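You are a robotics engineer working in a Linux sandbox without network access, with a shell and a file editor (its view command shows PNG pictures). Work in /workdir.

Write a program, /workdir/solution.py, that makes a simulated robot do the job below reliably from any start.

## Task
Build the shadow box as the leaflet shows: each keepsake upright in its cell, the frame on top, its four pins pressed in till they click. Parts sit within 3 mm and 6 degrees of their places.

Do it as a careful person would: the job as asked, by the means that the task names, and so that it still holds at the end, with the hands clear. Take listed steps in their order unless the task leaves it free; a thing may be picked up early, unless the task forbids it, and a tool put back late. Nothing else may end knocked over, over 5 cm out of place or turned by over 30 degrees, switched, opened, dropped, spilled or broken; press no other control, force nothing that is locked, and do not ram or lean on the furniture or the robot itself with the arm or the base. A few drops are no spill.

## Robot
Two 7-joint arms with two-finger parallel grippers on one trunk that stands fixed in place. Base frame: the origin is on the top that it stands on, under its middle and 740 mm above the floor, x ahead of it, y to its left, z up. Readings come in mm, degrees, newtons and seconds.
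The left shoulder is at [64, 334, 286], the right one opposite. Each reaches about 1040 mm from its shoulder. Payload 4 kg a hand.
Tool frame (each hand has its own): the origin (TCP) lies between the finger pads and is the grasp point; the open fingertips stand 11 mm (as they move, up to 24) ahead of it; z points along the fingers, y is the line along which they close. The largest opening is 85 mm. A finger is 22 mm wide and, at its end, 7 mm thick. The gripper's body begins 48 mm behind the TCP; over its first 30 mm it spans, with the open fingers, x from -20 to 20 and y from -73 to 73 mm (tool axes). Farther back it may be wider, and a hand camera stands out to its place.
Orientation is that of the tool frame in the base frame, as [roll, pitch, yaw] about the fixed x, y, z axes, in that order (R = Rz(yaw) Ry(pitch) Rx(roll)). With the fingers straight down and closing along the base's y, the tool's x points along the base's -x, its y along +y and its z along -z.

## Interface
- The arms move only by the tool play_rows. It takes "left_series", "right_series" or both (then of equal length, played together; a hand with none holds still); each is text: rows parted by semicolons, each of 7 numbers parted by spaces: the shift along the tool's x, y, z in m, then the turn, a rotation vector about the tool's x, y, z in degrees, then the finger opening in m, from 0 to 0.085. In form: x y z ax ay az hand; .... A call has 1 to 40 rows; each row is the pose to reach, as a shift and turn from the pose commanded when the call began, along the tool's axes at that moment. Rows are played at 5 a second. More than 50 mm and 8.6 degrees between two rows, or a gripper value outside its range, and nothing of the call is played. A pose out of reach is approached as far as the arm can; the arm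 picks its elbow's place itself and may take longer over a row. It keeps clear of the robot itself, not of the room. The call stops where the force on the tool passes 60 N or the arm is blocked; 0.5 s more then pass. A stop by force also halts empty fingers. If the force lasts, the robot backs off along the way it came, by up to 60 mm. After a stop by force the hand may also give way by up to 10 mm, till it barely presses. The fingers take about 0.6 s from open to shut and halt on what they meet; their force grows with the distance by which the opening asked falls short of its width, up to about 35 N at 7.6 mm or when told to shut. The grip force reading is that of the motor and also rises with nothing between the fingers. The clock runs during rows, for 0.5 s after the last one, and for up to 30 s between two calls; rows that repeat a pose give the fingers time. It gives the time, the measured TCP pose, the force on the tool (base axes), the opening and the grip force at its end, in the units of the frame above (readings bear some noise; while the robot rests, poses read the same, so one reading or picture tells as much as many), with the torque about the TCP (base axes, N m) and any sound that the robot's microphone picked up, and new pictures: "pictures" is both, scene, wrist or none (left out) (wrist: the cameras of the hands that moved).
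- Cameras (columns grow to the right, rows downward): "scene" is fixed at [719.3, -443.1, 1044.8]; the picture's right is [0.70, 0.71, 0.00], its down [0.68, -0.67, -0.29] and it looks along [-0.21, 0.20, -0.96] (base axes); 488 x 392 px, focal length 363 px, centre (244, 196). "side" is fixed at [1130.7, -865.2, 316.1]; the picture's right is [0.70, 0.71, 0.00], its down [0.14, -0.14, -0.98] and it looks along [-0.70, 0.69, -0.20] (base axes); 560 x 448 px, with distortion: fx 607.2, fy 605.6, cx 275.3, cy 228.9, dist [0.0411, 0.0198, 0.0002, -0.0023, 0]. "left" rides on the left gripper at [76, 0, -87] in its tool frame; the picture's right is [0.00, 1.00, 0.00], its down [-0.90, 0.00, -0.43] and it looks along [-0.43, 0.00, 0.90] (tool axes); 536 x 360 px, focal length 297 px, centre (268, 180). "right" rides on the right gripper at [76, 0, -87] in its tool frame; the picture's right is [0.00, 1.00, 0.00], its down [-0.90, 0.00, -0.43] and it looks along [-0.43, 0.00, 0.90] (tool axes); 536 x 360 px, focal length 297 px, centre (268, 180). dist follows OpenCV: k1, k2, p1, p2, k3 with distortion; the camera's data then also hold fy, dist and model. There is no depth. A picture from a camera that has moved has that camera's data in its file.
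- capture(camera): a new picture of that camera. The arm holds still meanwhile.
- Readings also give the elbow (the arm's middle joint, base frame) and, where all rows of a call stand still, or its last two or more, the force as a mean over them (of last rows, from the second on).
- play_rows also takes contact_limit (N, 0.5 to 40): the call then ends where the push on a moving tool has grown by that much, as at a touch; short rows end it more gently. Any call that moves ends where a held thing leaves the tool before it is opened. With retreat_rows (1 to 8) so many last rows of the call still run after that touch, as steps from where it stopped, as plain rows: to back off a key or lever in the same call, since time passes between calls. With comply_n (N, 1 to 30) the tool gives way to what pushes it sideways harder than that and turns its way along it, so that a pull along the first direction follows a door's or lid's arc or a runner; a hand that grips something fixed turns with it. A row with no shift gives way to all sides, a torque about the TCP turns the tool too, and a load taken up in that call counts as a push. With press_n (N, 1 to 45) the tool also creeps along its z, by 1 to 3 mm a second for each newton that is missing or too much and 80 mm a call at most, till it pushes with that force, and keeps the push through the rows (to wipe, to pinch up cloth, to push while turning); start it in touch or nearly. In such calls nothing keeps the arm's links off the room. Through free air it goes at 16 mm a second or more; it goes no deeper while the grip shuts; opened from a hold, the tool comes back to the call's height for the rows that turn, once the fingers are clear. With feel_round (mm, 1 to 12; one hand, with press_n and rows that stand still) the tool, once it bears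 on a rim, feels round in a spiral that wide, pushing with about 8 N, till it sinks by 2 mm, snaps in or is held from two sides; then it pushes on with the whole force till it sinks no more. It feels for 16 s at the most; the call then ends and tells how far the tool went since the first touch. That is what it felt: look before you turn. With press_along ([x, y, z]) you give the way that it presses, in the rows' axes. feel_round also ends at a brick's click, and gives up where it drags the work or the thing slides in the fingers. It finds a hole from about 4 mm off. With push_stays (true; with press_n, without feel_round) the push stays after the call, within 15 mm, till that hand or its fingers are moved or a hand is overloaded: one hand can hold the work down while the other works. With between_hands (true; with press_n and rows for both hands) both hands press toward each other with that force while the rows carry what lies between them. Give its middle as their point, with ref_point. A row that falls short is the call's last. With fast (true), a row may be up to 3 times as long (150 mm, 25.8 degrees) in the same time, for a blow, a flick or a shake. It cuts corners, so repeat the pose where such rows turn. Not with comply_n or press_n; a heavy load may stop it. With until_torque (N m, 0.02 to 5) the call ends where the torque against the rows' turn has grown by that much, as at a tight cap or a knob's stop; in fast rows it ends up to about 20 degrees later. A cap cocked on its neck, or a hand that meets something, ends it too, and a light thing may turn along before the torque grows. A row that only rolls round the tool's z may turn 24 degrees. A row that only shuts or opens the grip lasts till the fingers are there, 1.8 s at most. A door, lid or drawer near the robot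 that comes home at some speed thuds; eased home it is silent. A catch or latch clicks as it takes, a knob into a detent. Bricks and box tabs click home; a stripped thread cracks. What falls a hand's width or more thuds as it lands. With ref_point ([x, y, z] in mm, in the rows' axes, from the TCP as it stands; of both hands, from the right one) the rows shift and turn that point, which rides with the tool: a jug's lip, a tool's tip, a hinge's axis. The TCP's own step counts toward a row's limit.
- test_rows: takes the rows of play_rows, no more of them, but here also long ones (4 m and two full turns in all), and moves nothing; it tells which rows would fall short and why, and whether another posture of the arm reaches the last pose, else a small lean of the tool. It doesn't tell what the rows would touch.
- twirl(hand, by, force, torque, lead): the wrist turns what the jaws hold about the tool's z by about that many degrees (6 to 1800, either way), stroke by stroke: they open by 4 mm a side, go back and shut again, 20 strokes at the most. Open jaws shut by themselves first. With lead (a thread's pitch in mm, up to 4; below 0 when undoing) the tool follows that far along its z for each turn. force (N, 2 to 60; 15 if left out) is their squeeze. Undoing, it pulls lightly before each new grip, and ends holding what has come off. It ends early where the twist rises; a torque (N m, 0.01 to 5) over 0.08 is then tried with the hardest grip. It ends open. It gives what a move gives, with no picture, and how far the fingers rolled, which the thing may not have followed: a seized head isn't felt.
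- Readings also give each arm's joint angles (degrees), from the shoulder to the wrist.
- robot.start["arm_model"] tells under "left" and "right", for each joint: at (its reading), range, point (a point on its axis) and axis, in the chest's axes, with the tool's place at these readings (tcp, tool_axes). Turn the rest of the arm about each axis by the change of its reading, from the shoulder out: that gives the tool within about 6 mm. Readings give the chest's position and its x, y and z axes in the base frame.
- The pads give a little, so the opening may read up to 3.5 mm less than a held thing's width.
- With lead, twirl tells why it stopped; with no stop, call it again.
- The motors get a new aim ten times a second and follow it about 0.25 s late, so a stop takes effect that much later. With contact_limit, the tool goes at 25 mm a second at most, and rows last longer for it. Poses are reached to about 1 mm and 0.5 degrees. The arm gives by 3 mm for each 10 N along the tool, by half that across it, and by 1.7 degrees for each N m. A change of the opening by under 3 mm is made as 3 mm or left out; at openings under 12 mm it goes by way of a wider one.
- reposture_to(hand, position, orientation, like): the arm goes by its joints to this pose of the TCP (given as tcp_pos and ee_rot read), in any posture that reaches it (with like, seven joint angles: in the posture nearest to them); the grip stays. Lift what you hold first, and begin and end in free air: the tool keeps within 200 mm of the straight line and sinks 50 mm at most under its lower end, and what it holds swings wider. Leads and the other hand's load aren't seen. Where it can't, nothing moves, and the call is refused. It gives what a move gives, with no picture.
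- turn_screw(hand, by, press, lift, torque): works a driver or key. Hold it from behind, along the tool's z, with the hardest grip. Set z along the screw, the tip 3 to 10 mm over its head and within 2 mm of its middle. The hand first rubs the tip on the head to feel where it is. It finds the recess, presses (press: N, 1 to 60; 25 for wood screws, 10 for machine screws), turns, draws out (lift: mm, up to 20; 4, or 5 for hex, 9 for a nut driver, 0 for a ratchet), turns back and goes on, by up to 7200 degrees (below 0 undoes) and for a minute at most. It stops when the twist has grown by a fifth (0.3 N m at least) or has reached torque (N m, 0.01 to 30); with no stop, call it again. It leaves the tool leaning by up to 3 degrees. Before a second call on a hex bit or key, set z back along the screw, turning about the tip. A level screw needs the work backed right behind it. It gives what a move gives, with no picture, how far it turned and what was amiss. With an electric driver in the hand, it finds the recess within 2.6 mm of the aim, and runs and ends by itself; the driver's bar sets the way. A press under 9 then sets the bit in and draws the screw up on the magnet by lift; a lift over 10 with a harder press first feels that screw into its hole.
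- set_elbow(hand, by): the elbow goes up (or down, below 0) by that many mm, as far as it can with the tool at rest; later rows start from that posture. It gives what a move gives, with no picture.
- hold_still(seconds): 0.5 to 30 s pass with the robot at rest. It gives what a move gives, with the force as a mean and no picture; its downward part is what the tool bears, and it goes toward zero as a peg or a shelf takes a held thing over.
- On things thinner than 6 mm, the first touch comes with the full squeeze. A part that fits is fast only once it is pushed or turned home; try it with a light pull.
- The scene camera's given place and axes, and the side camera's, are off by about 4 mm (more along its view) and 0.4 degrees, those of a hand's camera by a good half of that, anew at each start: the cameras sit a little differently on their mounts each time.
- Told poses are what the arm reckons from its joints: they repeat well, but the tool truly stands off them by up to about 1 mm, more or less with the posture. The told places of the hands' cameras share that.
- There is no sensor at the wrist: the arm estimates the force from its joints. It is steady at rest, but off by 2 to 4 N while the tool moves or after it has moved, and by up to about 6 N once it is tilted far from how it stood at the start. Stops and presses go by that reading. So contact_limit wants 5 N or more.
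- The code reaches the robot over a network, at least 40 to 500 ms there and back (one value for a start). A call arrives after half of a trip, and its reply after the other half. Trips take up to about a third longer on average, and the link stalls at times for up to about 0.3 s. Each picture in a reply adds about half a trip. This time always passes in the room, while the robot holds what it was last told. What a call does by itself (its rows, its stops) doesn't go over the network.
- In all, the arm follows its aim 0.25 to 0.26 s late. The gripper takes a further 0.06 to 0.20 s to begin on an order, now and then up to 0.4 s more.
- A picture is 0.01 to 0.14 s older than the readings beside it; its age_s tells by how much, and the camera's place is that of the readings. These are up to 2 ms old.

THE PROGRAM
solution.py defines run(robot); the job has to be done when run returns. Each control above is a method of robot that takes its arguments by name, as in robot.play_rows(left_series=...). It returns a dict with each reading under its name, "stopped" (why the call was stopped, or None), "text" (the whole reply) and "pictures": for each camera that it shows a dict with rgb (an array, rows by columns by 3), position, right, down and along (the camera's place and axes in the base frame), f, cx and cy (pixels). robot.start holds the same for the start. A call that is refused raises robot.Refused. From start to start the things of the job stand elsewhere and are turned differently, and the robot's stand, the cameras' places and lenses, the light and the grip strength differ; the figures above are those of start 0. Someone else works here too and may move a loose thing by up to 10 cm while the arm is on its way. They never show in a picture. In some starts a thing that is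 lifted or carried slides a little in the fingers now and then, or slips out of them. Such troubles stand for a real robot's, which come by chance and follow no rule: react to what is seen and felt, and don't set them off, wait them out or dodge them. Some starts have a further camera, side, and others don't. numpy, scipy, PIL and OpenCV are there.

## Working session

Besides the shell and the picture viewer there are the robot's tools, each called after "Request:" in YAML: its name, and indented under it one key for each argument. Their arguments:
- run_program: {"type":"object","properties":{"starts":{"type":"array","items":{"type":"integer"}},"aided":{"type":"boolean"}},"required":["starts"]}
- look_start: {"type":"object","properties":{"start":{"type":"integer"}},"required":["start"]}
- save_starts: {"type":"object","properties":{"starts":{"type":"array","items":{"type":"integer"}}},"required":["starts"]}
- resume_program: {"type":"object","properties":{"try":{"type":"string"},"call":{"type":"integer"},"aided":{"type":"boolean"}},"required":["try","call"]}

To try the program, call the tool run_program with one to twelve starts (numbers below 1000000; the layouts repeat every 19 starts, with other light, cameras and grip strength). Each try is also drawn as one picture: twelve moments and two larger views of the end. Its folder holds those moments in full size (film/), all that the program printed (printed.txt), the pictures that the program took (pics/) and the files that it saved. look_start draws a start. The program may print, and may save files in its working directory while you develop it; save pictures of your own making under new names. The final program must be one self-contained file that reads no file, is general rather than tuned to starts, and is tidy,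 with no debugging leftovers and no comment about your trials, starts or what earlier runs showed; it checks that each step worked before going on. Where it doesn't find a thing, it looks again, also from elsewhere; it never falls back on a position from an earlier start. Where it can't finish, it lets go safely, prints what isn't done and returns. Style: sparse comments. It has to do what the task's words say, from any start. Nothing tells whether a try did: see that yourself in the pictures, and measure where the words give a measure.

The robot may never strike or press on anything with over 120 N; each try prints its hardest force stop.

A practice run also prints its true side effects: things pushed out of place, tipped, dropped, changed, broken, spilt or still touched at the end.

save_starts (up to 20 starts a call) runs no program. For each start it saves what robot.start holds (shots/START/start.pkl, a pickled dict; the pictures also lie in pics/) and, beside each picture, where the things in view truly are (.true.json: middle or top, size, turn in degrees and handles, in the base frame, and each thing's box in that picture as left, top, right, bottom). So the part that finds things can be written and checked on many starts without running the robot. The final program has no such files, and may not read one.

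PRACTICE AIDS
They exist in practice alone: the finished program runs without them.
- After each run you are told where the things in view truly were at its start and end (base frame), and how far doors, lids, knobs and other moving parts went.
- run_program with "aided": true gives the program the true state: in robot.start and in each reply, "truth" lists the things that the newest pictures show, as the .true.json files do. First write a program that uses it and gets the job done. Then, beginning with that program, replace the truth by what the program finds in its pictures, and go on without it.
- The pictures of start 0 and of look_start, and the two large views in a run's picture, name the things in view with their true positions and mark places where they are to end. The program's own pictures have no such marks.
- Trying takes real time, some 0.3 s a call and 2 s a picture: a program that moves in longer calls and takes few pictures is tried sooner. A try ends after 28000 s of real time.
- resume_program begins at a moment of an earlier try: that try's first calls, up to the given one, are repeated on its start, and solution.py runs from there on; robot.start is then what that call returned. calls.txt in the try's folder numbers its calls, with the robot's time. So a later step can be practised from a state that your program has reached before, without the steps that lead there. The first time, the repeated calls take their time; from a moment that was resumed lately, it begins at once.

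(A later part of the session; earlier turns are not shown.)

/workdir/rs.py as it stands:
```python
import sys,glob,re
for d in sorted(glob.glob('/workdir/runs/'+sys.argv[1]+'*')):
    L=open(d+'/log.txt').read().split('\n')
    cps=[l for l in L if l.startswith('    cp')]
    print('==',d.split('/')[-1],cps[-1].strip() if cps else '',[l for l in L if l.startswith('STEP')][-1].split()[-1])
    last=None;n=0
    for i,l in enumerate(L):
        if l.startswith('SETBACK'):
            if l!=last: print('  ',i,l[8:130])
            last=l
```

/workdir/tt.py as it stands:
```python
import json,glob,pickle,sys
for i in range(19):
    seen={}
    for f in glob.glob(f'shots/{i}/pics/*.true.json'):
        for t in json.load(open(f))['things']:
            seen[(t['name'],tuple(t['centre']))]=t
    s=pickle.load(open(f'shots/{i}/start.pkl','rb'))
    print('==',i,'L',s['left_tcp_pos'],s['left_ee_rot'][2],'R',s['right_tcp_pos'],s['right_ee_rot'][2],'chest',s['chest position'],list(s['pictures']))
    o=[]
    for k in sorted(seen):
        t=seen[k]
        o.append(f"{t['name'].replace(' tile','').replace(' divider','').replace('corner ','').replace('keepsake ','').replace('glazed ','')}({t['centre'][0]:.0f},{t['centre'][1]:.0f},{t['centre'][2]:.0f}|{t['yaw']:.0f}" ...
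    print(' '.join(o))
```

Request:
run_program:
  starts: [152,153,154,155,156,157,158,159,160,161,162,163]

```text
start 152: the program ran to its end; ended at 1697 s after 788 calls; force stops 0; side effects: none; picture: runs/138_start152/film.png
truly, at the start (base frame, mm): keepsake case middle [508.0, -192.0, 18.0], turned 0.0 degrees; lighthouse tile middle [239.0, -167.0, 19.0], turned -72.0 degrees; star tile middle [349.0, -108.0, 17.0], turned -5.0 degrees; boat tile middle [150.0, -320.0, 17.0], turned 105.0 degrees; compass tile middle [163.0, -128.0, 17.0], turned -1.0 degrees; heart tile middle [333.0, -282.0, 18.0], turned 2.0 degrees; bottle tile middle [196.0, 47.0, 10.0], turned -98.0 degrees; house tile middle [242.0, -296.0, 18.0], turned -141.0 degrees; photo tile middle [333.0, -205.0, 17.0], turned -3.0 degrees; spool tile middle [130.0, -228.0, 20.0], turned -99.0 degrees; long divider middle [746.0, -340.0, 17.0], turned 0.0 degrees; short divider middle [746.0, -274.0, 17.0], turned 0.0 degrees; long divider middle [746.0, -307.0, 17.0], turned 0.0 degrees; short divider middle [746.0, -241.0, 17.0], turned 0.0 degrees; glazed frame middle [737.0, -95.0, 20.0], turned -7.0 degrees; corner pin middle [142.0, -74.0, 15.0], turned 168.0 degrees
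truly, at the end (base frame, mm): keepsake case middle [516.0, -183.0, 18.0], turned -1.0 degrees; lighthouse tile middle [458.0, -133.0, 17.0], turned 0.0 degrees; star tile middle [517.0, -132.0, 15.0], turned 0.0 degrees; boat tile middle [575.0, -133.0, 16.0], turned 0.0 degrees; compass tile middle [457.0, -183.0, 15.0], turned -2.0 degrees; heart tile middle [516.0, -182.0, 16.0], turned 0.0 degrees; bottle tile middle [574.0, -184.0, 16.0], turned -1.0 degrees; house tile middle [458.0, -233.0, 16.0], turned 0.0 degrees; photo tile middle [516.0, -234.0, 15.0], turned 1.0 degrees; spool tile middle [574.0, -234.0, 18.0], turned 180.0 degrees; long divider middle [516.0, -209.0, 19.0], turned 0.0 degrees; short divider middle [545.0, -184.0, 19.0], turned -90.0 degrees; long divider middle [516.0, -158.0, 19.0], turned 0.0 degrees; short divider middle [487.0, -183.0, 19.0], turned -90.0 degrees; glazed frame middle [516.0, -184.0, 41.0], turned 0.0 degrees; corner pin middle [610.0, -103.0, 44.0], turned -58.0 degrees
the boat: it slipped out of the fingers
The shadow box is built.

start 153: the program ran to its end; ended at 1245 s after 718 calls; force stops 0; side effects: none; picture: runs/138_start153/film.png
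truly, at the start (base frame, mm): keepsake case middle [560.0, -181.0, 18.0], turned 91.0 degrees; lighthouse tile middle [298.0, -205.0, 19.0], turned -3.0 degrees; star tile middle [399.0, -105.0, 17.0], turned -150.0 degrees; boat tile middle [161.0, -321.0, 15.0], turned -164.0 degrees; compass tile middle [231.0, -104.0, 17.0], turned -93.0 degrees; heart tile middle [383.0, -282.0, 18.0], turned 2.0 degrees; bottle tile middle [298.0, -128.0, 18.0], turned -2.0 degrees; house tile middle [298.0, -282.0, 18.0], turned 1.0 degrees; photo tile middle [409.0, -200.0, 17.0], turned 167.0 degrees; spool tile middle [153.0, -220.0, 16.0], turned -91.0 degrees; long divider middle [778.0, -347.0, 17.0], turned -3.0 degrees; short divider middle [781.0, -281.0, 17.0], turned -3.0 degrees; long divider middle [779.0, -314.0, 17.0], turned -3.0 degrees; short divider middle [782.0, -248.0, 17.0], turned -3.0 degrees; glazed frame middle [782.0, -101.0, 20.0], turned -100.0 degrees; corner pin middle [172.0, -79.0, 15.0], turned -133.0 degrees
truly, at the end (base frame, mm): keepsake case middle [561.0, -168.0, 18.0], turned 94.0 degrees; lighthouse tile middle [514.0, -229.0, 17.0], turned 94.0 degrees; star tile middle [510.0, -171.0, 15.0], turned 94.0 degrees; boat tile middle [507.0, -113.0, 16.0], turned 94.0 degrees; compass tile middle [565.0, -226.0, 15.0], turned 93.0 degrees; heart tile middle [561.0, -168.0, 16.0], turned 94.0 degrees; bottle tile middle [558.0, -110.0, 16.0], turned 93.0 degrees; house tile middle [615.0, -223.0, 16.0], turned 92.0 degrees; photo tile middle [612.0, -164.0, 15.0], turned 94.0 degrees; spool tile middle [607.0, -106.0, 18.0], turned -86.0 degrees; long divider middle [586.0, -166.0, 19.0], turned -86.0 degrees; short divider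 middle [563.0, -197.0, 19.0], turned 4.0 degrees; long divider middle [536.0, -169.0, 19.0], turned -86.0 degrees; short divider middle [559.0, -139.0, 19.0], turned 4.0 degrees; glazed frame middle [561.0, -168.0, 41.0], turned -86.0 degrees; corner pin middle [474.0, -80.0, 44.0], turned -34.0 degrees
the boat: it is out of reach
the boat: it slipped out of the fingers
The shadow box is built.

start 154: the program ran to its end; ended at 1446 s after 814 calls; force stops 0; side effects: none; picture: runs/138_start154/film.png
truly, at the start (base frame, mm): keepsake case middle [515.0, -172.0, 18.0], turned -82.0 degrees; lighthouse tile middle [248.0, -205.0, 19.0], turned -3.0 degrees; star tile middle [333.0, -128.0, 17.0], turned 0.0 degrees; boat tile middle [163.0, -282.0, 18.0], turned 3.0 degrees; compass tile middle [116.0, -83.0, 15.0], turned 39.0 degrees; heart tile middle [329.0, -305.0, 18.0], turned -169.0 degrees; bottle tile middle [181.0, 17.0, 10.0], turned -6.0 degrees; house tile middle [247.0, -320.0, 18.0], turned 38.0 degrees; photo tile middle [333.0, -205.0, 17.0], turned -3.0 degrees; spool tile middle [163.0, -205.0, 20.0], turned 0.0 degrees; long divider middle [758.0, -328.0, 17.0], turned 2.0 degrees; short divider middle [755.0, -262.0, 17.0], turned 2.0 degrees; long divider middle [756.0, -295.0, 17.0], turned 2.0 degrees; short divider middle [754.0, -229.0, 17.0], turned 2.0 degrees; glazed frame middle [749.0, -118.0, 20.0], turned 2.0 degrees; corner pin middle [112.0, -220.0, 6.0], turned -160.0 degrees
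truly, at the end (base frame, mm): keepsake case middle [515.0, -161.0, 18.0], turned -80.0 degrees; lighthouse tile middle [475.0, -228.0, 17.0], turned 99.0 degrees; star tile middle [465.0, -170.0, 15.0], turned 101.0 degrees; boat tile middle [456.0, -113.0, 16.0], turned 99.0 degrees; compass tile middle [525.0, -220.0, 15.0], turned 100.0 degrees; heart tile middle [515.0, -162.0, 16.0], turned 99.0 degrees; bottle tile middle [506.0, -104.0, 16.0], turned 99.0 degrees; house tile middle [575.0, -211.0, 16.0], turned 100.0 degrees; photo tile middle [565.0, -154.0, 15.0], turned 100.0 degrees; spool tile middle [555.0, -96.0, 18.0], turned 100.0 degrees; long divider middle [540.0, -157.0, 19.0], turned -80.0 degrees; short divider middle [510.0, -132.0, 19.0], turned 10.0 degrees; long divider middle [490.0, -166.0, 19.0], turned -80.0 degrees; short divider middle [520.0, -190.0, 19.0], turned 9.0 degrees; glazed frame middle [516.0, -161.0, 41.0], turned -80.0 degrees; corner pin middle [451.0, -266.0, 44.0], turned -25.0 degrees
the boat: it is no longer where it was
The shadow box is built.

start 155: the program ran to its end; ended at 1617 s after 800 calls; force stops 0; side effects: none; picture: runs/138_start155/film.png
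truly, at the start (base frame, mm): keepsake case middle [497.0, -237.0, 18.0], turned -7.0 degrees; lighthouse tile middle [248.0, -205.0, 19.0], turned -3.0 degrees; star tile middle [333.0, -128.0, 17.0], turned 0.0 degrees; boat tile middle [163.0, -282.0, 18.0], turned 3.0 degrees; compass tile middle [113.0, -130.0, 15.0], turned 41.0 degrees; heart tile middle [335.0, -316.0, 18.0], turned 1.0 degrees; bottle tile middle [152.0, 10.0, 10.0], turned 28.0 degrees; house tile middle [248.0, -282.0, 18.0], turned 1.0 degrees; photo tile middle [333.0, -205.0, 17.0], turned -3.0 degrees; spool tile middle [163.0, -205.0, 20.0], turned 0.0 degrees; long divider middle [747.0, -343.0, 17.0], turned 0.0 degrees; short divider middle [747.0, -277.0, 17.0], turned 0.0 degrees; long divider middle [747.0, -310.0, 17.0], turned 0.0 degrees; short divider middle [747.0, -244.0, 17.0], turned 0.0 degrees; glazed frame middle [749.0, -95.0, 20.0], turned -1.0 degrees; corner pin middle [193.0, -129.0, 14.0], turned -35.0 degrees
truly, at the end (base frame, mm): keepsake case middle [505.0, -228.0, 18.0], turned -6.0 degrees; lighthouse tile middle [452.0, -172.0, 17.0], turned -6.0 degrees; star tile middle [511.0, -178.0, 15.0], turned -5.0 degrees; boat tile middle [569.0, -184.0, 16.0], turned -6.0 degrees; compass tile middle [447.0, -223.0, 15.0], turned -6.0 degrees; heart tile middle [505.0, -228.0, 16.0], turned -5.0 degrees; bottle tile middle [563.0, -235.0, 16.0], turned -6.0 degrees; house tile middle [442.0, -272.0, 16.0], turned -6.0 degrees; photo tile middle [500.0, -279.0, 15.0], turned -6.0 degrees; spool tile middle [558.0, -285.0, 18.0], turned -6.0 degrees; long divider middle [503.0, -253.0, 19.0], turned -6.0 degrees; short divider middle [534.0, -231.0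, 19.0], turned 84.0 degrees; long divider middle [508.0, -203.0, 19.0], turned -6.0 degrees; short divider middle [476.0, -225.0, 19.0], turned 84.0 degrees; glazed frame middle [505.0, -229.0, 41.0], turned -6.0 degrees; corner pin middle [606.0, -157.0, 44.0], turned -56.0 degrees
a pin: something is in the way of the fingers
a pin: it was not gripped
a pin: it is no longer where it was
The shadow box is built.

start 156: the program ran to its end; ended at 1460 s after 755 calls; force stops 0; side effects: none; picture: runs/138_start156/film.png
truly, at the start (base frame, mm): keepsake case middle [494.0, -288.0, 18.0], turned 0.0 degrees; lighthouse tile middle [248.0, -205.0, 19.0], turned -3.0 degrees; star tile middle [503.0, -97.0, 9.0], turned -178.0 degrees; boat tile middle [177.0, -282.0, 18.0], turned 97.0 degrees; compass tile middle [147.0, -110.0, 17.0], turned -112.0 degrees; heart tile middle [342.0, -300.0, 18.0], turned 28.0 degrees; bottle tile middle [195.0, 38.0, 10.0], turned 129.0 degrees; house tile middle [248.0, -282.0, 18.0], turned 1.0 degrees; photo tile middle [333.0, -205.0, 17.0], turned -3.0 degrees; spool tile middle [163.0, -205.0, 20.0], turned 0.0 degrees; long divider middle [736.0, -318.0, 17.0], turned -1.0 degrees; short divider middle [737.0, -252.0, 17.0], turned -1.0 degrees; long divider middle [736.0, -285.0, 17.0], turned -1.0 degrees; short divider middle [737.0, -219.0, 17.0], turned -1.0 degrees; glazed frame middle [740.0, -108.0, 20.0], turned -1.0 degrees; corner pin middle [217.0, -76.0, 15.0], turned 33.0 degrees
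truly, at the end (base frame, mm): keepsake case middle [503.0, -279.0, 18.0], turned 1.0 degrees; lighthouse tile middle [443.0, -230.0, 17.0], turned 1.0 degrees; star tile middle [502.0, -228.0, 15.0], turned 2.0 degrees; boat tile middle [560.0, -228.0, 16.0], turned 1.0 degrees; compass tile middle [445.0, -280.0, 15.0], turned 2.0 degrees; heart tile middle [503.0, -278.0, 16.0], turned 1.0 degrees; bottle tile middle [562.0, -278.0, 16.0], turned 1.0 degrees; house tile middle [446.0, -331.0, 16.0], turned 1.0 degrees; photo tile middle [504.0, -330.0, 15.0], turned 1.0 degrees; spool tile middle [563.0, -328.0, 18.0], turned 1.0 degrees; long divider middle [504.0, -304.0, 19.0], turned 1.0 degrees; short divider middle [533.0, -278.0, 19.0], turned -89.0 degrees; long divider middle [502.0, -254.0, 19.0], turned 1.0 degrees; short divider middle [474.0, -280.0, 19.0], turned -89.0 degrees; glazed frame middle [503.0, -279.0, 41.0], turned 1.0 degrees; corner pin middle [412.0, -362.0, 44.0], turned -113.0 degrees
The shadow box is built.

start 157: the program ran to its end; ended at 1272 s after 761 calls; force stops 0; side effects: none; picture: runs/138_start157/film.png
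truly, at the start (base frame, mm): keepsake case middle [496.0, -219.0, 18.0], turned -1.0 degrees; lighthouse tile middle [248.0, -205.0, 19.0], turned -3.0 degrees; star tile middle [333.0, -128.0, 17.0], turned 0.0 degrees; boat tile middle [165.0, -299.0, 18.0], turned 103.0 degrees; compass tile middle [138.0, -103.0, 17.0], turned -22.0 degrees; heart tile middle [333.0, -282.0, 18.0], turned 2.0 degrees; bottle tile middle [248.0, -128.0, 18.0], turned -2.0 degrees; house tile middle [248.0, -282.0, 18.0], turned 1.0 degrees; photo tile middle [333.0, -205.0, 17.0], turned -3.0 degrees; spool tile middle [117.0, -198.0, 19.0], turned 38.0 degrees; long divider middle [751.0, -328.0, 17.0], turned 1.0 degrees; short divider middle [750.0, -262.0, 17.0], turned 1.0 degrees; long divider middle [750.0, -295.0, 17.0], turned 1.0 degrees; short divider middle [749.0, -229.0, 17.0], turned 1.0 degrees; glazed frame middle [747.0, -118.0, 20.0], turned 1.0 degrees; corner pin middle [182.0, -238.0, 15.0], turned -174.0 degrees
truly, at the end (base frame, mm): keepsake case middle [509.0, -212.0, 18.0], turned -1.0 degrees; lighthouse tile middle [451.0, -160.0, 17.0], turned -1.0 degrees; star tile middle [509.0, -161.0, 15.0], turned -1.0 degrees; boat tile middle [568.0, -163.0, 16.0], turned -1.0 degrees; compass tile middle [450.0, -211.0, 15.0], turned -2.0 degrees; heart tile middle [509.0, -211.0, 16.0], turned -2.0 degrees; bottle tile middle [568.0, -213.0, 16.0], turned -1.0 degrees; house tile middle [450.0, -261.0, 16.0], turned -2.0 degrees; photo tile middle [508.0, -262.0, 15.0], turned -1.0 degrees; spool tile middle [566.0, -263.0, 18.0], turned -1.0 degrees; long divider middle [509.0, -237.0, 19.0], turned -1.0 degrees; short divider middle [538.0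, -212.0, 19.0], turned 89.0 degrees; long divider middle [510.0, -186.0, 19.0], turned -1.0 degrees; short divider middle [480.0, -211.0, 19.0], turned 89.0 degrees; glazed frame middle [509.0, -212.0, 41.0], turned -1.0 degrees; corner pin middle [417.0, -129.0, 44.0], turned 3.0 degrees
The shadow box is built.

start 158: the program ran to its end; ended at 1294 s after 784 calls; force stops 0; side effects: none; picture: runs/138_start158/film.png
truly, at the start (base frame, mm): keepsake case middle [555.0, -192.0, 18.0], turned 0.0 degrees; lighthouse tile middle [298.0, -205.0, 19.0], turned -3.0 degrees; star tile middle [414.0, -114.0, 17.0], turned 106.0 degrees; boat tile middle [191.0, -311.0, 18.0], turned -146.0 degrees; compass tile middle [274.0, -107.0, 17.0], turned 112.0 degrees; heart tile middle [383.0, -282.0, 18.0], turned 2.0 degrees; bottle tile middle [297.0, 30.0, 10.0], turned 70.0 degrees; house tile middle [298.0, -282.0, 18.0], turned 1.0 degrees; photo tile middle [409.0, -203.0, 17.0], turned -97.0 degrees; spool tile middle [193.0, -168.0, 20.0], turned 180.0 degrees; long divider middle [786.0, -331.0, 17.0], turned 0.0 degrees; short divider middle [785.0, -265.0, 17.0], turned 0.0 degrees; long divider middle [785.0, -298.0, 17.0], turned 0.0 degrees; short divider middle [785.0, -232.0, 17.0], turned 0.0 degrees; glazed frame middle [785.0, -121.0, 20.0], turned 0.0 degrees; corner pin middle [223.0, -52.0, 27.0], turned -90.0 degrees
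truly, at the end (base frame, mm): keepsake case middle [563.0, -183.0, 18.0], turned 1.0 degrees; lighthouse tile middle [504.0, -133.0, 17.0], turned 1.0 degrees; star tile middle [562.0, -132.0, 15.0], turned 1.0 degrees; boat tile middle [621.0, -132.0, 16.0], turned 1.0 degrees; compass tile middle [505.0, -184.0, 15.0], turned 1.0 degrees; heart tile middle [563.0, -183.0, 16.0], turned 2.0 degrees; bottle tile middle [621.0, -182.0, 16.0], turned 0.0 degrees; house tile middle [505.0, -234.0, 16.0], turned 1.0 degrees; photo tile middle [564.0, -234.0, 15.0], turned 2.0 degrees; spool tile middle [622.0, -233.0, 18.0], turned -1.0 degrees; long divider middle [563.0, -208.0, 19.0], turned 1.0 degrees; short divider middle [592.0, -182.0, 19.0], turned 91.0 degrees; long divider middle [563.0, -158.0, 19.0], turned 1.0 degrees; short divider middle [534.0, -183.0, 19.0], turned 91.0 degrees; glazed frame middle [563.0, -183.0, 41.0], turned 1.0 degrees; corner pin middle [655.0, -101.0, 44.0], turned -80.0 degrees
a pin: something is in the way of the fingers
a pin: something is in the way of the fingers
The shadow box is built.

start 159: the program ran to its end; ended at 1303 s after 730 calls; force stops 0; side effects: none; picture: runs/138_start159/film.png
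truly, at the start (base frame, mm): keepsake case middle [548.0, -195.0, 18.0], turned -1.0 degrees; lighthouse tile middle [298.0, -205.0, 19.0], turned -3.0 degrees; star tile middle [383.0, -128.0, 17.0], turned 0.0 degrees; boat tile middle [165.0, -293.0, 16.0], turned 51.0 degrees; compass tile middle [286.0, -117.0, 17.0], turned -38.0 degrees; heart tile middle [376.0, -319.0, 17.0], turned -148.0 degrees; bottle tile middle [190.0, 20.0, 10.0], turned -96.0 degrees; house tile middle [298.0, -282.0, 18.0], turned 1.0 degrees; photo tile middle [383.0, -205.0, 17.0], turned -3.0 degrees; spool tile middle [213.0, -205.0, 20.0], turned 0.0 degrees; long divider middle [792.0, -317.0, 17.0], turned -1.0 degrees; short divider middle [793.0, -251.0, 17.0], turned -1.0 degrees; long divider middle [793.0, -284.0, 17.0], turned -1.0 degrees; short divider middle [794.0, -218.0, 17.0], turned -1.0 degrees; glazed frame middle [795.0, -107.0, 20.0], turned -1.0 degrees; corner pin middle [157.0, -179.0, 7.0], turned 142.0 degrees
truly, at the end (base frame, mm): keepsake case middle [559.0, -190.0, 18.0], turned 1.0 degrees; lighthouse tile middle [499.0, -141.0, 17.0], turned 1.0 degrees; star tile middle [558.0, -139.0, 15.0], turned 2.0 degrees; boat tile middle [616.0, -139.0, 16.0], turned 1.0 degrees; compass tile middle [500.0, -191.0, 15.0], turned 1.0 degrees; heart tile middle [558.0, -189.0, 16.0], turned 1.0 degrees; bottle tile middle [617.0, -189.0, 16.0], turned 0.0 degrees; house tile middle [501.0, -241.0, 16.0], turned 1.0 degrees; photo tile middle [559.0, -240.0, 15.0], turned 1.0 degrees; spool tile middle [617.0, -239.0, 18.0], turned 1.0 degrees; long divider middle [559.0, -215.0, 19.0], turned 1.0 degrees; short divider middle [588.0, -189.0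, 19.0], turned -89.0 degrees; long divider middle [558.0, -164.0, 19.0], turned 1.0 degrees; short divider middle [529.0, -190.0, 19.0], turned -89.0 degrees; glazed frame middle [559.0, -189.0, 41.0], turned 1.0 degrees; corner pin middle [653.0, -270.0, 44.0], turned -74.0 degrees
The shadow box is built.

start 160: the program ran to its end; ended at 1274 s after 769 calls; force stops 0; side effects: none; picture: runs/138_start160/film.png
truly, at the start (base frame, mm): keepsake case middle [502.0, -207.0, 18.0], turned 0.0 degrees; lighthouse tile middle [248.0, -205.0, 19.0], turned -3.0 degrees; star tile middle [333.0, -128.0, 17.0], turned 0.0 degrees; boat tile middle [156.0, -320.0, 17.0], turned -69.0 degrees; compass tile middle [127.0, -122.0, 17.0], turned -111.0 degrees; heart tile middle [340.0, -316.0, 18.0], turned -57.0 degrees; bottle tile middle [248.0, -128.0, 18.0], turned -2.0 degrees; house tile middle [248.0, -282.0, 18.0], turned 1.0 degrees; photo tile middle [333.0, -205.0, 17.0], turned -3.0 degrees; spool tile middle [137.0, -237.0, 20.0], turned 154.0 degrees; long divider middle [737.0, -330.0, 17.0], turned 1.0 degrees; short divider middle [736.0, -264.0, 17.0], turned 1.0 degrees; long divider middle [737.0, -297.0, 17.0], turned 1.0 degrees; short divider middle [735.0, -231.0, 17.0], turned 1.0 degrees; glazed frame middle [733.0, -120.0, 20.0], turned 1.0 degrees; corner pin middle [195.0, -157.0, 15.0], turned -56.0 degrees
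truly, at the end (base frame, mm): keepsake case middle [511.0, -202.0, 18.0], turned 0.0 degrees; lighthouse tile middle [452.0, -152.0, 17.0], turned 0.0 degrees; star tile middle [511.0, -151.0, 15.0], turned 1.0 degrees; boat tile middle [569.0, -152.0, 16.0], turned 0.0 degrees; compass tile middle [453.0, -203.0, 15.0], turned 0.0 degrees; heart tile middle [511.0, -201.0, 16.0], turned 0.0 degrees; bottle tile middle [569.0, -202.0, 16.0], turned 0.0 degrees; house tile middle [453.0, -253.0, 16.0], turned 0.0 degrees; photo tile middle [511.0, -252.0, 15.0], turned 0.0 degrees; spool tile middle [569.0, -252.0, 18.0], turned 0.0 degrees; long divider middle [511.0, -228.0, 19.0], turned 0.0 degrees; short divider middle [540.0, -202.0, 19.0], turned 90.0 degrees; long divider middle [511.0, -177.0, 19.0], turned 0.0 degrees; short divider middle [482.0, -202.0, 19.0], turned 90.0 degrees; glazed frame middle [512.0, -202.0, 41.0], turned 0.0 degrees; corner pin middle [604.0, -121.0, 44.0], turned -107.0 degrees
The shadow box is built.

start 161: the program ran to its end; ended at 1612 s after 783 calls; force stops 0; side effects: none; picture: runs/138_start161/film.png
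truly, at the start (base frame, mm): keepsake case middle [495.0, -182.0, 18.0], turned 0.0 degrees; lighthouse tile middle [248.0, -205.0, 19.0], turned -3.0 degrees; star tile middle [333.0, -128.0, 17.0], turned 0.0 degrees; boat tile middle [163.0, -282.0, 18.0], turned 3.0 degrees; compass tile middle [109.0, -102.0, 14.0], turned 163.0 degrees; heart tile middle [333.0, -282.0, 18.0], turned 2.0 degrees; bottle tile middle [248.0, -128.0, 18.0], turned -2.0 degrees; house tile middle [238.0, -310.0, 18.0], turned -111.0 degrees; photo tile middle [333.0, -205.0, 17.0], turned -3.0 degrees; spool tile middle [137.0, -215.0, 20.0], turned 173.0 degrees; long divider middle [755.0, -319.0, 17.0], turned 2.0 degrees; short divider middle [753.0, -253.0, 17.0], turned 2.0 degrees; long divider middle [754.0, -286.0, 17.0], turned 2.0 degrees; short divider middle [752.0, -220.0, 17.0], turned 2.0 degrees; glazed frame middle [748.0, -109.0, 20.0], turned 2.0 degrees; corner pin middle [186.0, -108.0, 15.0], turned 176.0 degrees
truly, at the end (base frame, mm): keepsake case middle [506.0, -171.0, 18.0], turned 1.0 degrees; lighthouse tile middle [446.0, -122.0, 17.0], turned 1.0 degrees; star tile middle [505.0, -119.0, 15.0], turned 2.0 degrees; boat tile middle [563.0, -119.0, 16.0], turned 1.0 degrees; compass tile middle [447.0, -172.0, 15.0], turned 1.0 degrees; heart tile middle [506.0, -170.0, 16.0], turned 1.0 degrees; bottle tile middle [564.0, -169.0, 16.0], turned 1.0 degrees; house tile middle [449.0, -222.0, 16.0], turned 2.0 degrees; photo tile middle [507.0, -221.0, 15.0], turned 1.0 degrees; spool tile middle [566.0, -220.0, 18.0], turned 1.0 degrees; long divider middle [506.0, -196.0, 19.0], turned 1.0 degrees; short divider middle [535.0, -170.0,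 19.0], turned 91.0 degrees; long divider middle [505.0, -145.0, 19.0], turned 1.0 degrees; short divider middle [477.0, -171.0, 19.0], turned 91.0 degrees; glazed frame middle [506.0, -171.0, 41.0], turned 1.0 degrees; corner pin middle [597.0, -88.0, 44.0], turned -27.0 degrees
a long divider: it slipped out of the fingers
The shadow box is built.

start 162: the program ran to its end; ended at 1519 s after 859 calls; force stops 0; side effects: none; picture: runs/138_start162/film.png
truly, at the start (base frame, mm): keepsake case middle [558.0, -199.0, 18.0], turned 2.0 degrees; lighthouse tile middle [298.0, -205.0, 19.0], turned -3.0 degrees; star tile middle [408.0, -109.0, 17.0], turned 2.0 degrees; boat tile middle [170.0, -310.0, 17.0], turned -41.0 degrees; compass tile middle [177.0, -126.0, 17.0], turned 118.0 degrees; heart tile middle [383.0, -258.0, 18.0], turned 116.0 degrees; bottle tile middle [166.0, -25.0, 16.0], turned -22.0 degrees; house tile middle [292.0, -307.0, 18.0], turned 106.0 degrees; photo tile middle [405.0, -173.0, 17.0], turned 176.0 degrees; spool tile middle [283.0, -128.0, 20.0], turned -137.0 degrees; long divider middle [796.0, -339.0, 17.0], turned 0.0 degrees; short divider middle [796.0, -273.0, 17.0], turned 0.0 degrees; long divider middle [796.0, -306.0, 17.0], turned 0.0 degrees; short divider middle [796.0, -240.0, 17.0], turned 0.0 degrees; glazed frame middle [796.0, -129.0, 20.0], turned 0.0 degrees; corner pin middle [225.0, -191.0, 15.0], turned 56.0 degrees
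truly, at the end (base frame, mm): keepsake case middle [568.0, -190.0, 18.0], turned 4.0 degrees; lighthouse tile middle [506.0, -144.0, 17.0], turned 4.0 degrees; star tile middle [564.0, -140.0, 15.0], turned 4.0 degrees; boat tile middle [623.0, -135.0, 16.0], turned 2.0 degrees; compass tile middle [509.0, -194.0, 15.0], turned 4.0 degrees; heart tile middle [568.0, -190.0, 16.0], turned 4.0 degrees; bottle tile middle [626.0, -186.0, 16.0], turned 4.0 degrees; house tile middle [513.0, -244.0, 16.0], turned 3.0 degrees; photo tile middle [571.0, -241.0, 15.0], turned 3.0 degrees; spool tile middle [629.0, -237.0, 18.0], turned -176.0 degrees; long divider middle [566.0, -165.0, 19.0], turned 4.0 degrees; short divider middle [597.0, -188.0, 19.0], turned -86.0 degrees; long divider middle [569.0, -215.0, 19.0], turned 4.0 degrees; short divider middle [539.0, -192.0, 19.0], turned -86.0 degrees; glazed frame middle [568.0, -190.0, 41.0], turned 3.0 degrees; corner pin middle [480.0, -277.0, 44.0], turned -100.0 degrees
the house: it slipped out of the fingers
a pin: it slipped out of the fingers
a pin: it is not in its hole
The shadow box is built.

start 163: the program ran to its end; ended at 1508 s after 869 calls; force stops 0; side effects: none; picture: runs/138_start163/film.png
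truly, at the start (base frame, mm): keepsake case middle [505.0, -208.0, 18.0], turned 100.0 degrees; lighthouse tile middle [248.0, -205.0, 19.0], turned -3.0 degrees; star tile middle [333.0, -128.0, 17.0], turned 0.0 degrees; boat tile middle [163.0, -282.0, 18.0], turned 3.0 degrees; compass tile middle [112.0, -105.0, 15.0], turned 57.0 degrees; heart tile middle [333.0, -282.0, 18.0], turned 2.0 degrees; bottle tile middle [248.0, -128.0, 18.0], turned -2.0 degrees; house tile middle [248.0, -282.0, 18.0], turned 1.0 degrees; photo tile middle [333.0, -205.0, 17.0], turned -3.0 degrees; spool tile middle [163.0, -205.0, 20.0], turned 0.0 degrees; long divider middle [739.0, -339.0, 17.0], turned -2.0 degrees; short divider middle [742.0, -273.0, 17.0], turned -2.0 degrees; long divider middle [741.0, -306.0, 17.0], turned -2.0 degrees; short divider middle [744.0, -240.0, 17.0], turned -2.0 degrees; glazed frame middle [748.0, -129.0, 20.0], turned -2.0 degrees; corner pin middle [183.0, -107.0, 15.0], turned -110.0 degrees
truly, at the end (base frame, mm): keepsake case middle [502.0, -202.0, 18.0], turned 99.0 degrees; lighthouse tile middle [460.0, -270.0, 17.0], turned 99.0 degrees; star tile middle [452.0, -212.0, 15.0], turned 99.0 degrees; boat tile middle [442.0, -153.0, 16.0], turned 99.0 degrees; compass tile middle [512.0, -261.0, 15.0], turned 99.0 degrees; heart tile middle [501.0, -204.0, 16.0], turned 99.0 degrees; bottle tile middle [492.0, -145.0, 16.0], turned 100.0 degrees; house tile middle [561.0, -253.0, 16.0], turned 99.0 degrees; photo tile middle [552.0, -196.0, 15.0], turned 99.0 degrees; spool tile middle [542.0, -137.0, 18.0], turned -81.0 degrees; long divider middle [527.0, -199.0, 19.0], turned -81.0 degrees; short divider middle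 [506.0, -232.0, 19.0], turned -171.0 degrees; long divider middle [476.0, -207.0, 19.0], turned -81.0 degrees; short divider middle [497.0, -174.0, 19.0], turned 9.0 degrees; glazed frame middle [502.0, -202.0, 41.0], turned -81.0 degrees; corner pin middle [567.0, -98.0, 44.0], turned -95.0 degrees
a long divider: it slipped out of the fingers
the bottle: it slipped out of the fingers
The shadow box is built.
```

```bash
cd /workdir && ls runs/138_start154 && for r in runs/138_start1*; do echo -n "$(basename $r):$(grep -c 'heard: snap' $r/trace.txt)/$(grep -cE 'heard: (crack|thud)' $r/trace.txt) "; done; echo; grep -ohE "heard: [a-z ,]+" runs/138_start1*/trace.txt | sort | uniq -c; grep -l BUG runs/138_start1*/log.txt; python3 rs.py 138 | cut -c1-200 | head -60
```

```text
calls.txt
cp_0.pkl
cp_1.pkl
cp_10.pkl
cp_11.pkl
cp_12.pkl
cp_13.pkl
cp_14.pkl
cp_15.pkl
cp_16.pkl
cp_17.pkl
cp_18.pkl
cp_19.pkl
cp_2.pkl
cp_20.pkl
cp_21.pkl
cp_3.pkl
cp_4.pkl
cp_5.pkl
cp_6.pkl
cp_7.pkl
cp_8.pkl
cp_9.pkl
film
film.png
log.txt
offs.txt
pics
printed.txt
solution.py
trace.txt
views.pkl
138_start152:4/0 138_start153:4/0 138_start154:4/0 138_start155:4/0 138_start156:4/0 138_start157:4/0 138_start158:4/0 138_start159:4/0 138_start160:4/0 138_start161:4/0 138_start162:4/1 138_start163:4/0 
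     48 heard: snap
      1 heard: thud
== 138_start152 cp 0 call 786 1536.50
   144 the boat it slipped out of the fingers 
== 138_start153 cp 0 call 716 1120.40
   139 the boat it is out of reach 
   168 the boat it slipped out of the fingers 
== 138_start154 cp 0 call 812 1304.60
   142 the boat it is no longer where it was 
== 138_start155 cp 0 call 798 1459.60
   363 a pin something is in the way of the fingers 
   376 a pin it was not gripped 
   433 a pin it is no longer where it was 
== 138_start156 cp 0 call 753 1302.40
== 138_start157 cp 0 call 759 1163.20
== 138_start158 cp 0 call 782 1149.70
   369 a pin something is in the way of the fingers 
== 138_start159 cp 0 call 728 1173.80
== 138_start160 cp 0 call 767 1112.10
== 138_start161 cp 0 call 781 1502.00
   53 a long divider it slipped out of the fingers 
== 138_start162 cp 0 call 857 1347.40
   230 the house it slipped out of the fingers 
   382 a pin it slipped out of the fingers 
   419 a pin not in its hole
== 138_start163 cp 0 call 867 1353.10
   54 a long divider it slipped out of the fingers 
   229 the bottle it slipped out of the fingers 
```

View /workdir/runs/138_start154/film.png

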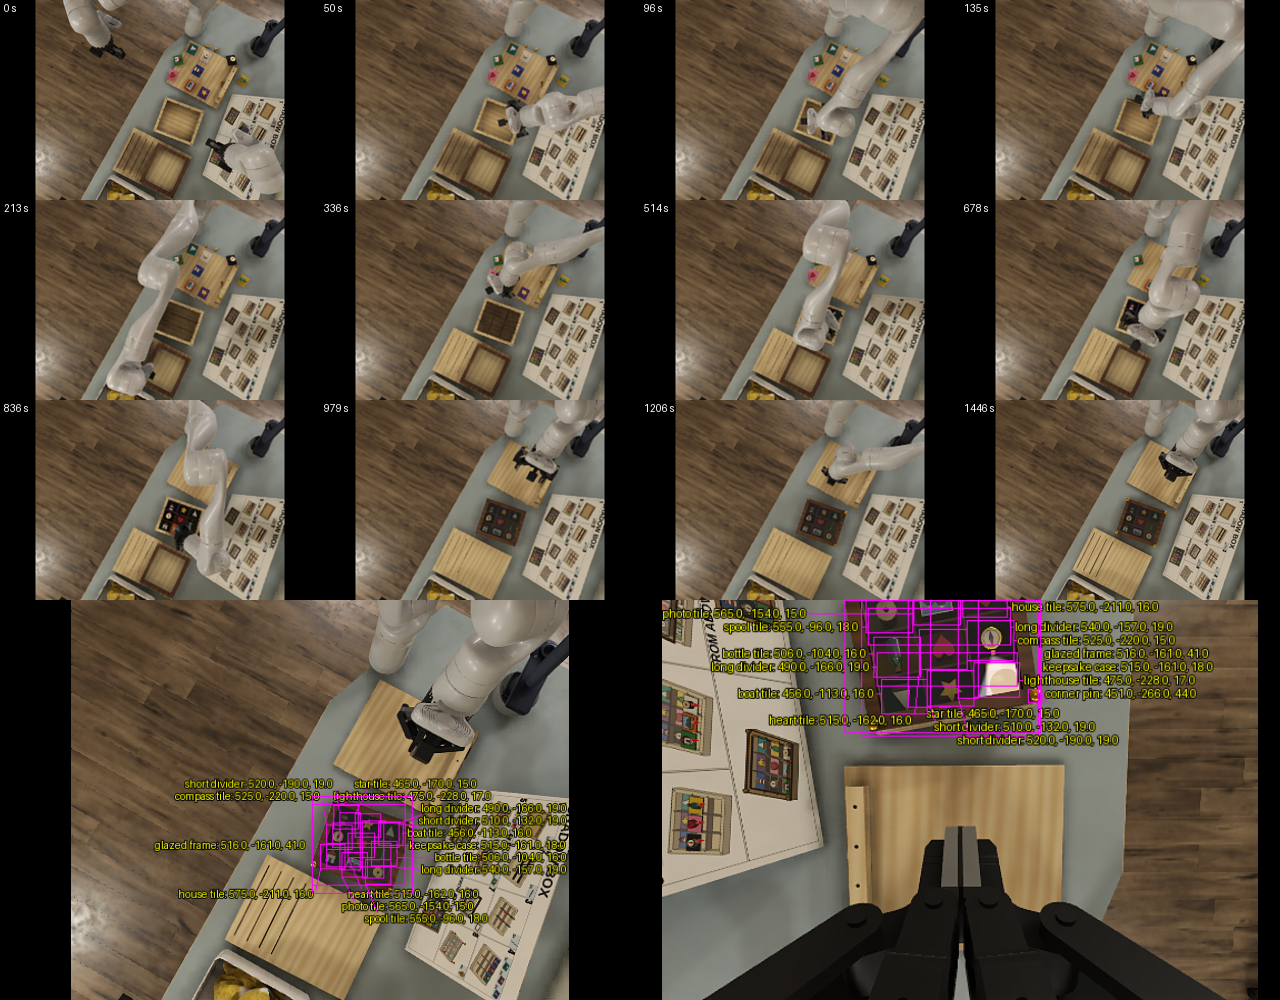

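```bash
cd /workdir && cat t8.py && grep -E "#[0-9]+ .*(calibrate|scan)" runs/138_start154/log.txt | head -16; grep -E "#[0-9]+ .*(calibrate|scan)" runs/138_start153/log.txt | head -16; python3 tt.py 2>/dev/null | grep -i "case" | head -20
```

```text
from lib import *
import sys
ims=[]
for a in sys.argv[2:]:
    r,ks=a.split(':'); vs=load(r)
    ims+=[show(vs[int(k)],s=1) for k in ks.split(',')]
mont(ims,'v/a.png',int(sys.argv[1]))
    #0 find_case/scan r call 7
    #1 find_case/scan r call 11
    #2 find_case/scan r call 15
    #3 find_case/scan r call 19
    #5 calibrate/look_at l call 28
    #6 calibrate/look_at l call 31
    #7 calibrate/look_at l call 35
    #8 calibrate/look_at l call 39
    #10 calibrate/look_at r call 48
    #11 calibrate/look_at r call 51
    #12 calibrate/look_at r call 55
    #13 calibrate/look_at r call 59
    #36 bring_near/scan r call 233
    #40 locate/scan r call 266
    #44 bring_near/scan r call 294
    #54 locate/scan r call 371
    #0 find_case/scan r call 7
    #1 find_case/scan r call 11
    #2 find_case/scan r call 15
    #3 find_case/scan r call 19
    #5 calibrate/look_at l call 28
    #6 calibrate/look_at l call 31
    #7 calibrate/look_at l call 35
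    #8 calibrate/look_at l call 39
    #10 calibrate/look_at r call 48
    #11 calibrate/look_at r call 51
    #12 calibrate/look_at r call 55
    #13 calibrate/look_at r call 59
    #36 bring_near/scan r call 234
    #42 locate/scan r call 264
    #43 bring_near/scan r call 268
    #48 bring_near/scan r call 303
boat(150,-320,17|105|t15) bottle(196,47,10|-98) compass(163,-128,17|-1) pin(142,-74,15|168|t90) frame(737,-95,20|-7) heart(333,-282,18|2) house(242,-296,18|-141) case(508,-192,18|0) lighthouse(239,-167,19|-72) long(746,-340,17|0) long(746,-307,17|0) photo(333,-205,17|-3) short(746,-274,17|0|t180) short(746,-241,17|0|t180) spool(130,-228,20|-99) star(349,-108,17|-5)
boat(161,-321,15|-164|t13) bottle(298,-128,18|-2) compass(231,-104,17|-93) pin(172,-79,15|-133|t90) frame(782,-101,20|-100) heart(383,-282,18|2) house(298,-282,18|1) case(560,-181,18|91) lighthouse(298,-205,19|-3) long(778,-347,17|-3) long(779,-314,17|-3) photo(409,-200,17|167) short(781,-281,17|-3|t180) short(782,-248,17|-3|t180) spool(153,-220,16|-91|t11) star(399,-105,17|-150)
boat(163,-282,18|3) bottle(181,17,10|-6) compass(116,-83,15|39|t12) pin(112,-220,6|-160|t90) frame(749,-118,20|2) heart(329,-305,18|-169) house(247,-320,18|38|t14) case(515,-172,18|-82) lighthouse(248,-205,19|-3) long(756,-295,17|2) long(758,-328,17|2) photo(333,-205,17|-3) short(754,-229,17|2|t180) short(755,-262,17|2|t180) spool(163,-205,20|0) star(333,-128,17|0)
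boat(163,-282,18|3) bottle(152,10,10|28) compass(113,-130,15|41|t11) pin(193,-129,14|-35|t90) frame(749,-95,20|-1) heart(335,-316,18|1) house(248,-282,18|1) case(497,-237,18|-7) lighthouse(248,-205,19|-3) long(747,-343,17|0) long(747,-310,17|0) photo(333,-205,17|-3) short(747,-277,17|0|t180) short(747,-244,17|0|t180) spool(163,-205,20|0) star(333,-128,17|0)
boat(177,-282,18|97) bottle(195,38,10|129) compass(147,-110,17|-112) pin(217,-76,15|33|t90) frame(740,-108,20|-1) heart(342,-300,18|28) house(248,-282,18|1) case(494,-288,18|0) lighthouse(248,-205,19|-3) long(736,-318,17|-1) long(736,-285,17|-1) photo(333,-205,17|-3) short(737,-252,17|-1|t180) short(737,-219,17|-1|t180) spool(163,-205,20|0) star(503,-97,9|-178)
boat(165,-299,18|103) bottle(248,-128,18|-2) compass(138,-103,17|-22) pin(182,-238,15|-174|t90) frame(747,-118,20|1) heart(333,-282,18|2) house(248,-282,18|1) case(496,-219,18|-1) lighthouse(248,-205,19|-3) long(750,-295,17|1) long(751,-328,17|1) photo(333,-205,17|-3) short(749,-229,17|1|t180) short(750,-262,17|1|t180) spool(117,-198,19|38|t12) star(333,-128,17|0)
boat(191,-311,18|-146) bottle(297,30,10|70) compass(274,-107,17|112) pin(223,-52,27|-90) frame(785,-121,20|0) heart(383,-282,18|2) house(298,-282,18|1) case(555,-192,18|0) lighthouse(298,-205,19|-3) long(785,-331,17|0) long(785,-298,17|0) photo(409,-203,17|-97) short(785,-265,17|0|t180) short(785,-232,17|0|t180) spool(193,-168,20|180) star(414,-114,17|106)
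boat(165,-293,16|51|t12) bottle(190,20,10|-96) compass(286,-117,17|-38) pin(154,-88,7|88|t90) frame(795,-107,20|-1) heart(376,-319,17|-148|t14) house(298,-282,18|1) case(548,-195,18|-1) lighthouse(298,-205,19|-3) long(792,-317,17|-1) long(793,-284,17|-1) photo(383,-205,17|-3) short(793,-251,17|-1|t180) short(794,-218,17|-1|t180) spool(213,-205,20|0) star(383,-128,17|0)
boat(156,-320,17|-69|t14) bottle(248,-128,18|-2) compass(127,-122,17|-111) pin(195,-157,15|-56|t90) frame(733,-120,20|1) heart(340,-316,18|-57) house(248,-282,18|1) case(502,-207,18|0) lighthouse(248,-205,19|-3) long(737,-330,17|1) long(737,-297,17|1) photo(333,-205,17|-3) short(735,-231,17|1|t180) short(736,-264,17|1|t180) spool(137,-237,20|154) star(333,-128,17|0)
boat(163,-282,18|3) bottle(248,-128,18|-2) compass(109,-102,14|163|t10) pin(186,-108,15|176|t90) frame(748,-110,20|2) heart(333,-282,18|2) house(238,-310,18|-111) case(495,-182,18|0) lighthouse(248,-205,19|-3) long(754,-286,17|2) long(755,-319,17|2) photo(333,-205,17|-3) short(752,-221,17|2|t180) short(753,-254,17|2|t180) spool(137,-215,20|173) star(333,-128,17|0)
boat(170,-310,17|-41|t13) bottle(166,-25,16|-22|t14) compass(177,-126,17|118) pin(225,-191,15|56|t90) frame(796,-129,20|0) heart(383,-258,18|116) house(292,-307,18|106) case(558,-199,18|2) lighthouse(298,-205,19|-3) long(796,-339,17|0) long(796,-306,17|0) photo(405,-173,17|176) short(796,-273,17|0|t180) short(796,-240,17|0|t180) spool(283,-128,20|-137) star(408,-109,17|2)
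boat(163,-282,18|3) bottle(248,-128,18|-2) compass(112,-105,15|57|t11) pin(183,-107,15|-110|t90) frame(748,-129,20|-2) heart(333,-282,18|2) house(248,-282,18|1) case(505,-208,18|100) lighthouse(248,-205,19|-3) long(739,-339,17|-2) long(741,-306,17|-2) photo(333,-205,17|-3) short(742,-273,17|-2|t180) short(744,-240,17|-2|t180) spool(163,-205,20|0) star(333,-128,17|0)
boat(163,-282,18|3) bottle(236,45,10|83) compass(163,-128,17|-1) pin(136,52,7|-110|t90) frame(752,-101,20|-14) heart(345,-307,18|80) house(248,-282,18|1) case(505,-192,18|0) lighthouse(248,-205,19|-3) long(746,-339,17|0) long(746,-306,17|0) photo(351,-174,17|128) short(746,-273,17|0|t180) short(746,-240,17|0|t180) spool(163,-205,20|0) star(439,-56,9|-87)
boat(155,-295,18|30) bottle(209,47,10|-91) compass(105,-78,14|24|t9) pin(168,-84,15|-102|t90) frame(741,-121,20|3) heart(333,-282,18|2) house(248,-282,18|1) case(497,-186,18|-4) lighthouse(248,-205,19|-3) long(750,-298,17|3) long(752,-331,17|3) photo(333,-205,17|-3) short(747,-232,17|3|t180) short(749,-265,17|3|t180) spool(163,-205,20|0) star(333,-128,17|0)
boat(163,-282,18|3) bottle(170,28,10|102) compass(227,-131,17|-49) pin(173,-52,27|-90) frame(745,-91,20|7) heart(333,-282,18|2) house(248,-282,18|1) case(518,-219,18|90) lighthouse(248,-205,19|-3) long(748,-326,17|0) long(748,-293,17|0) photo(333,-205,17|-3) short(748,-260,17|0|t180) short(748,-227,17|0|t180) spool(118,-198,19|-154|t13) star(333,-128,17|0)
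boat(163,-282,18|3) bottle(226,29,10|173) compass(163,-128,17|-1) pin(221,-74,14|-121|t90) frame(749,-105,20|-4) heart(355,-320,17|-25|t14) house(248,-282,18|1) case(505,-192,18|0) lighthouse(248,-205,19|-3) long(735,-314,17|-4) long(737,-281,17|-4) photo(328,-169,17|-53) short(740,-248,17|-4|t180) short(742,-215,17|-4|t180) spool(163,-205,20|0) star(441,-56,9|-45)
boat(192,-304,18|-64) bottle(310,5,10|-103) compass(266,-115,17|-31) pin(168,-72,9|176|t101) frame(793,-108,20|0) heart(383,-282,18|2) house(310,-307,18|93) case(563,-182,18|-2) lighthouse(298,-205,19|-3) long(792,-318,17|0) long(792,-285,17|0) photo(407,-205,17|-176) short(792,-252,17|0|t180) short(792,-219,17|0|t180) spool(213,-205,20|0) star(402,-76,19|19|t5)
boat(179,-303,18|-32) bottle(252,-119,18|-1) compass(167,-120,17|0) pin(197,-68,14|-136|t90) frame(742,-107,20|-22) heart(363,-261,18|90) house(254,-273,18|2) case(505,-192,18|0) lighthouse(253,-196,19|-2) long(746,-339,17|0) long(746,-306,17|0) photo(338,-195,17|-2) short(746,-273,17|0|t180) short(746,-240,17|0|t180) spool(108,-211,17|157|t9) star(337,-118,17|1)
boat(178,-317,18|176) bottle(296,-98,18|8) compass(156,-105,17|-71) pin(211,-79,15|-180|t90) frame(740,-136,20|2) heart(333,-282,18|2) house(248,-282,18|1) case(502,-246,18|102) lighthouse(259,-202,19|-108) long(747,-313,17|2) long(748,-346,17|2) photo(337,-168,17|-87) short(744,-247,17|2|t180) short(745,-280,17|2|t180) spool(173,-215,20|112) star(475,-59,9|137)
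```

```bash
cd /workdir && rm -f v/a.png && python3 t8.py 3 138_start154:5,6,7,8,10,11,12,13 138_start153:10,11,12,13
```

```text
(no output)
```

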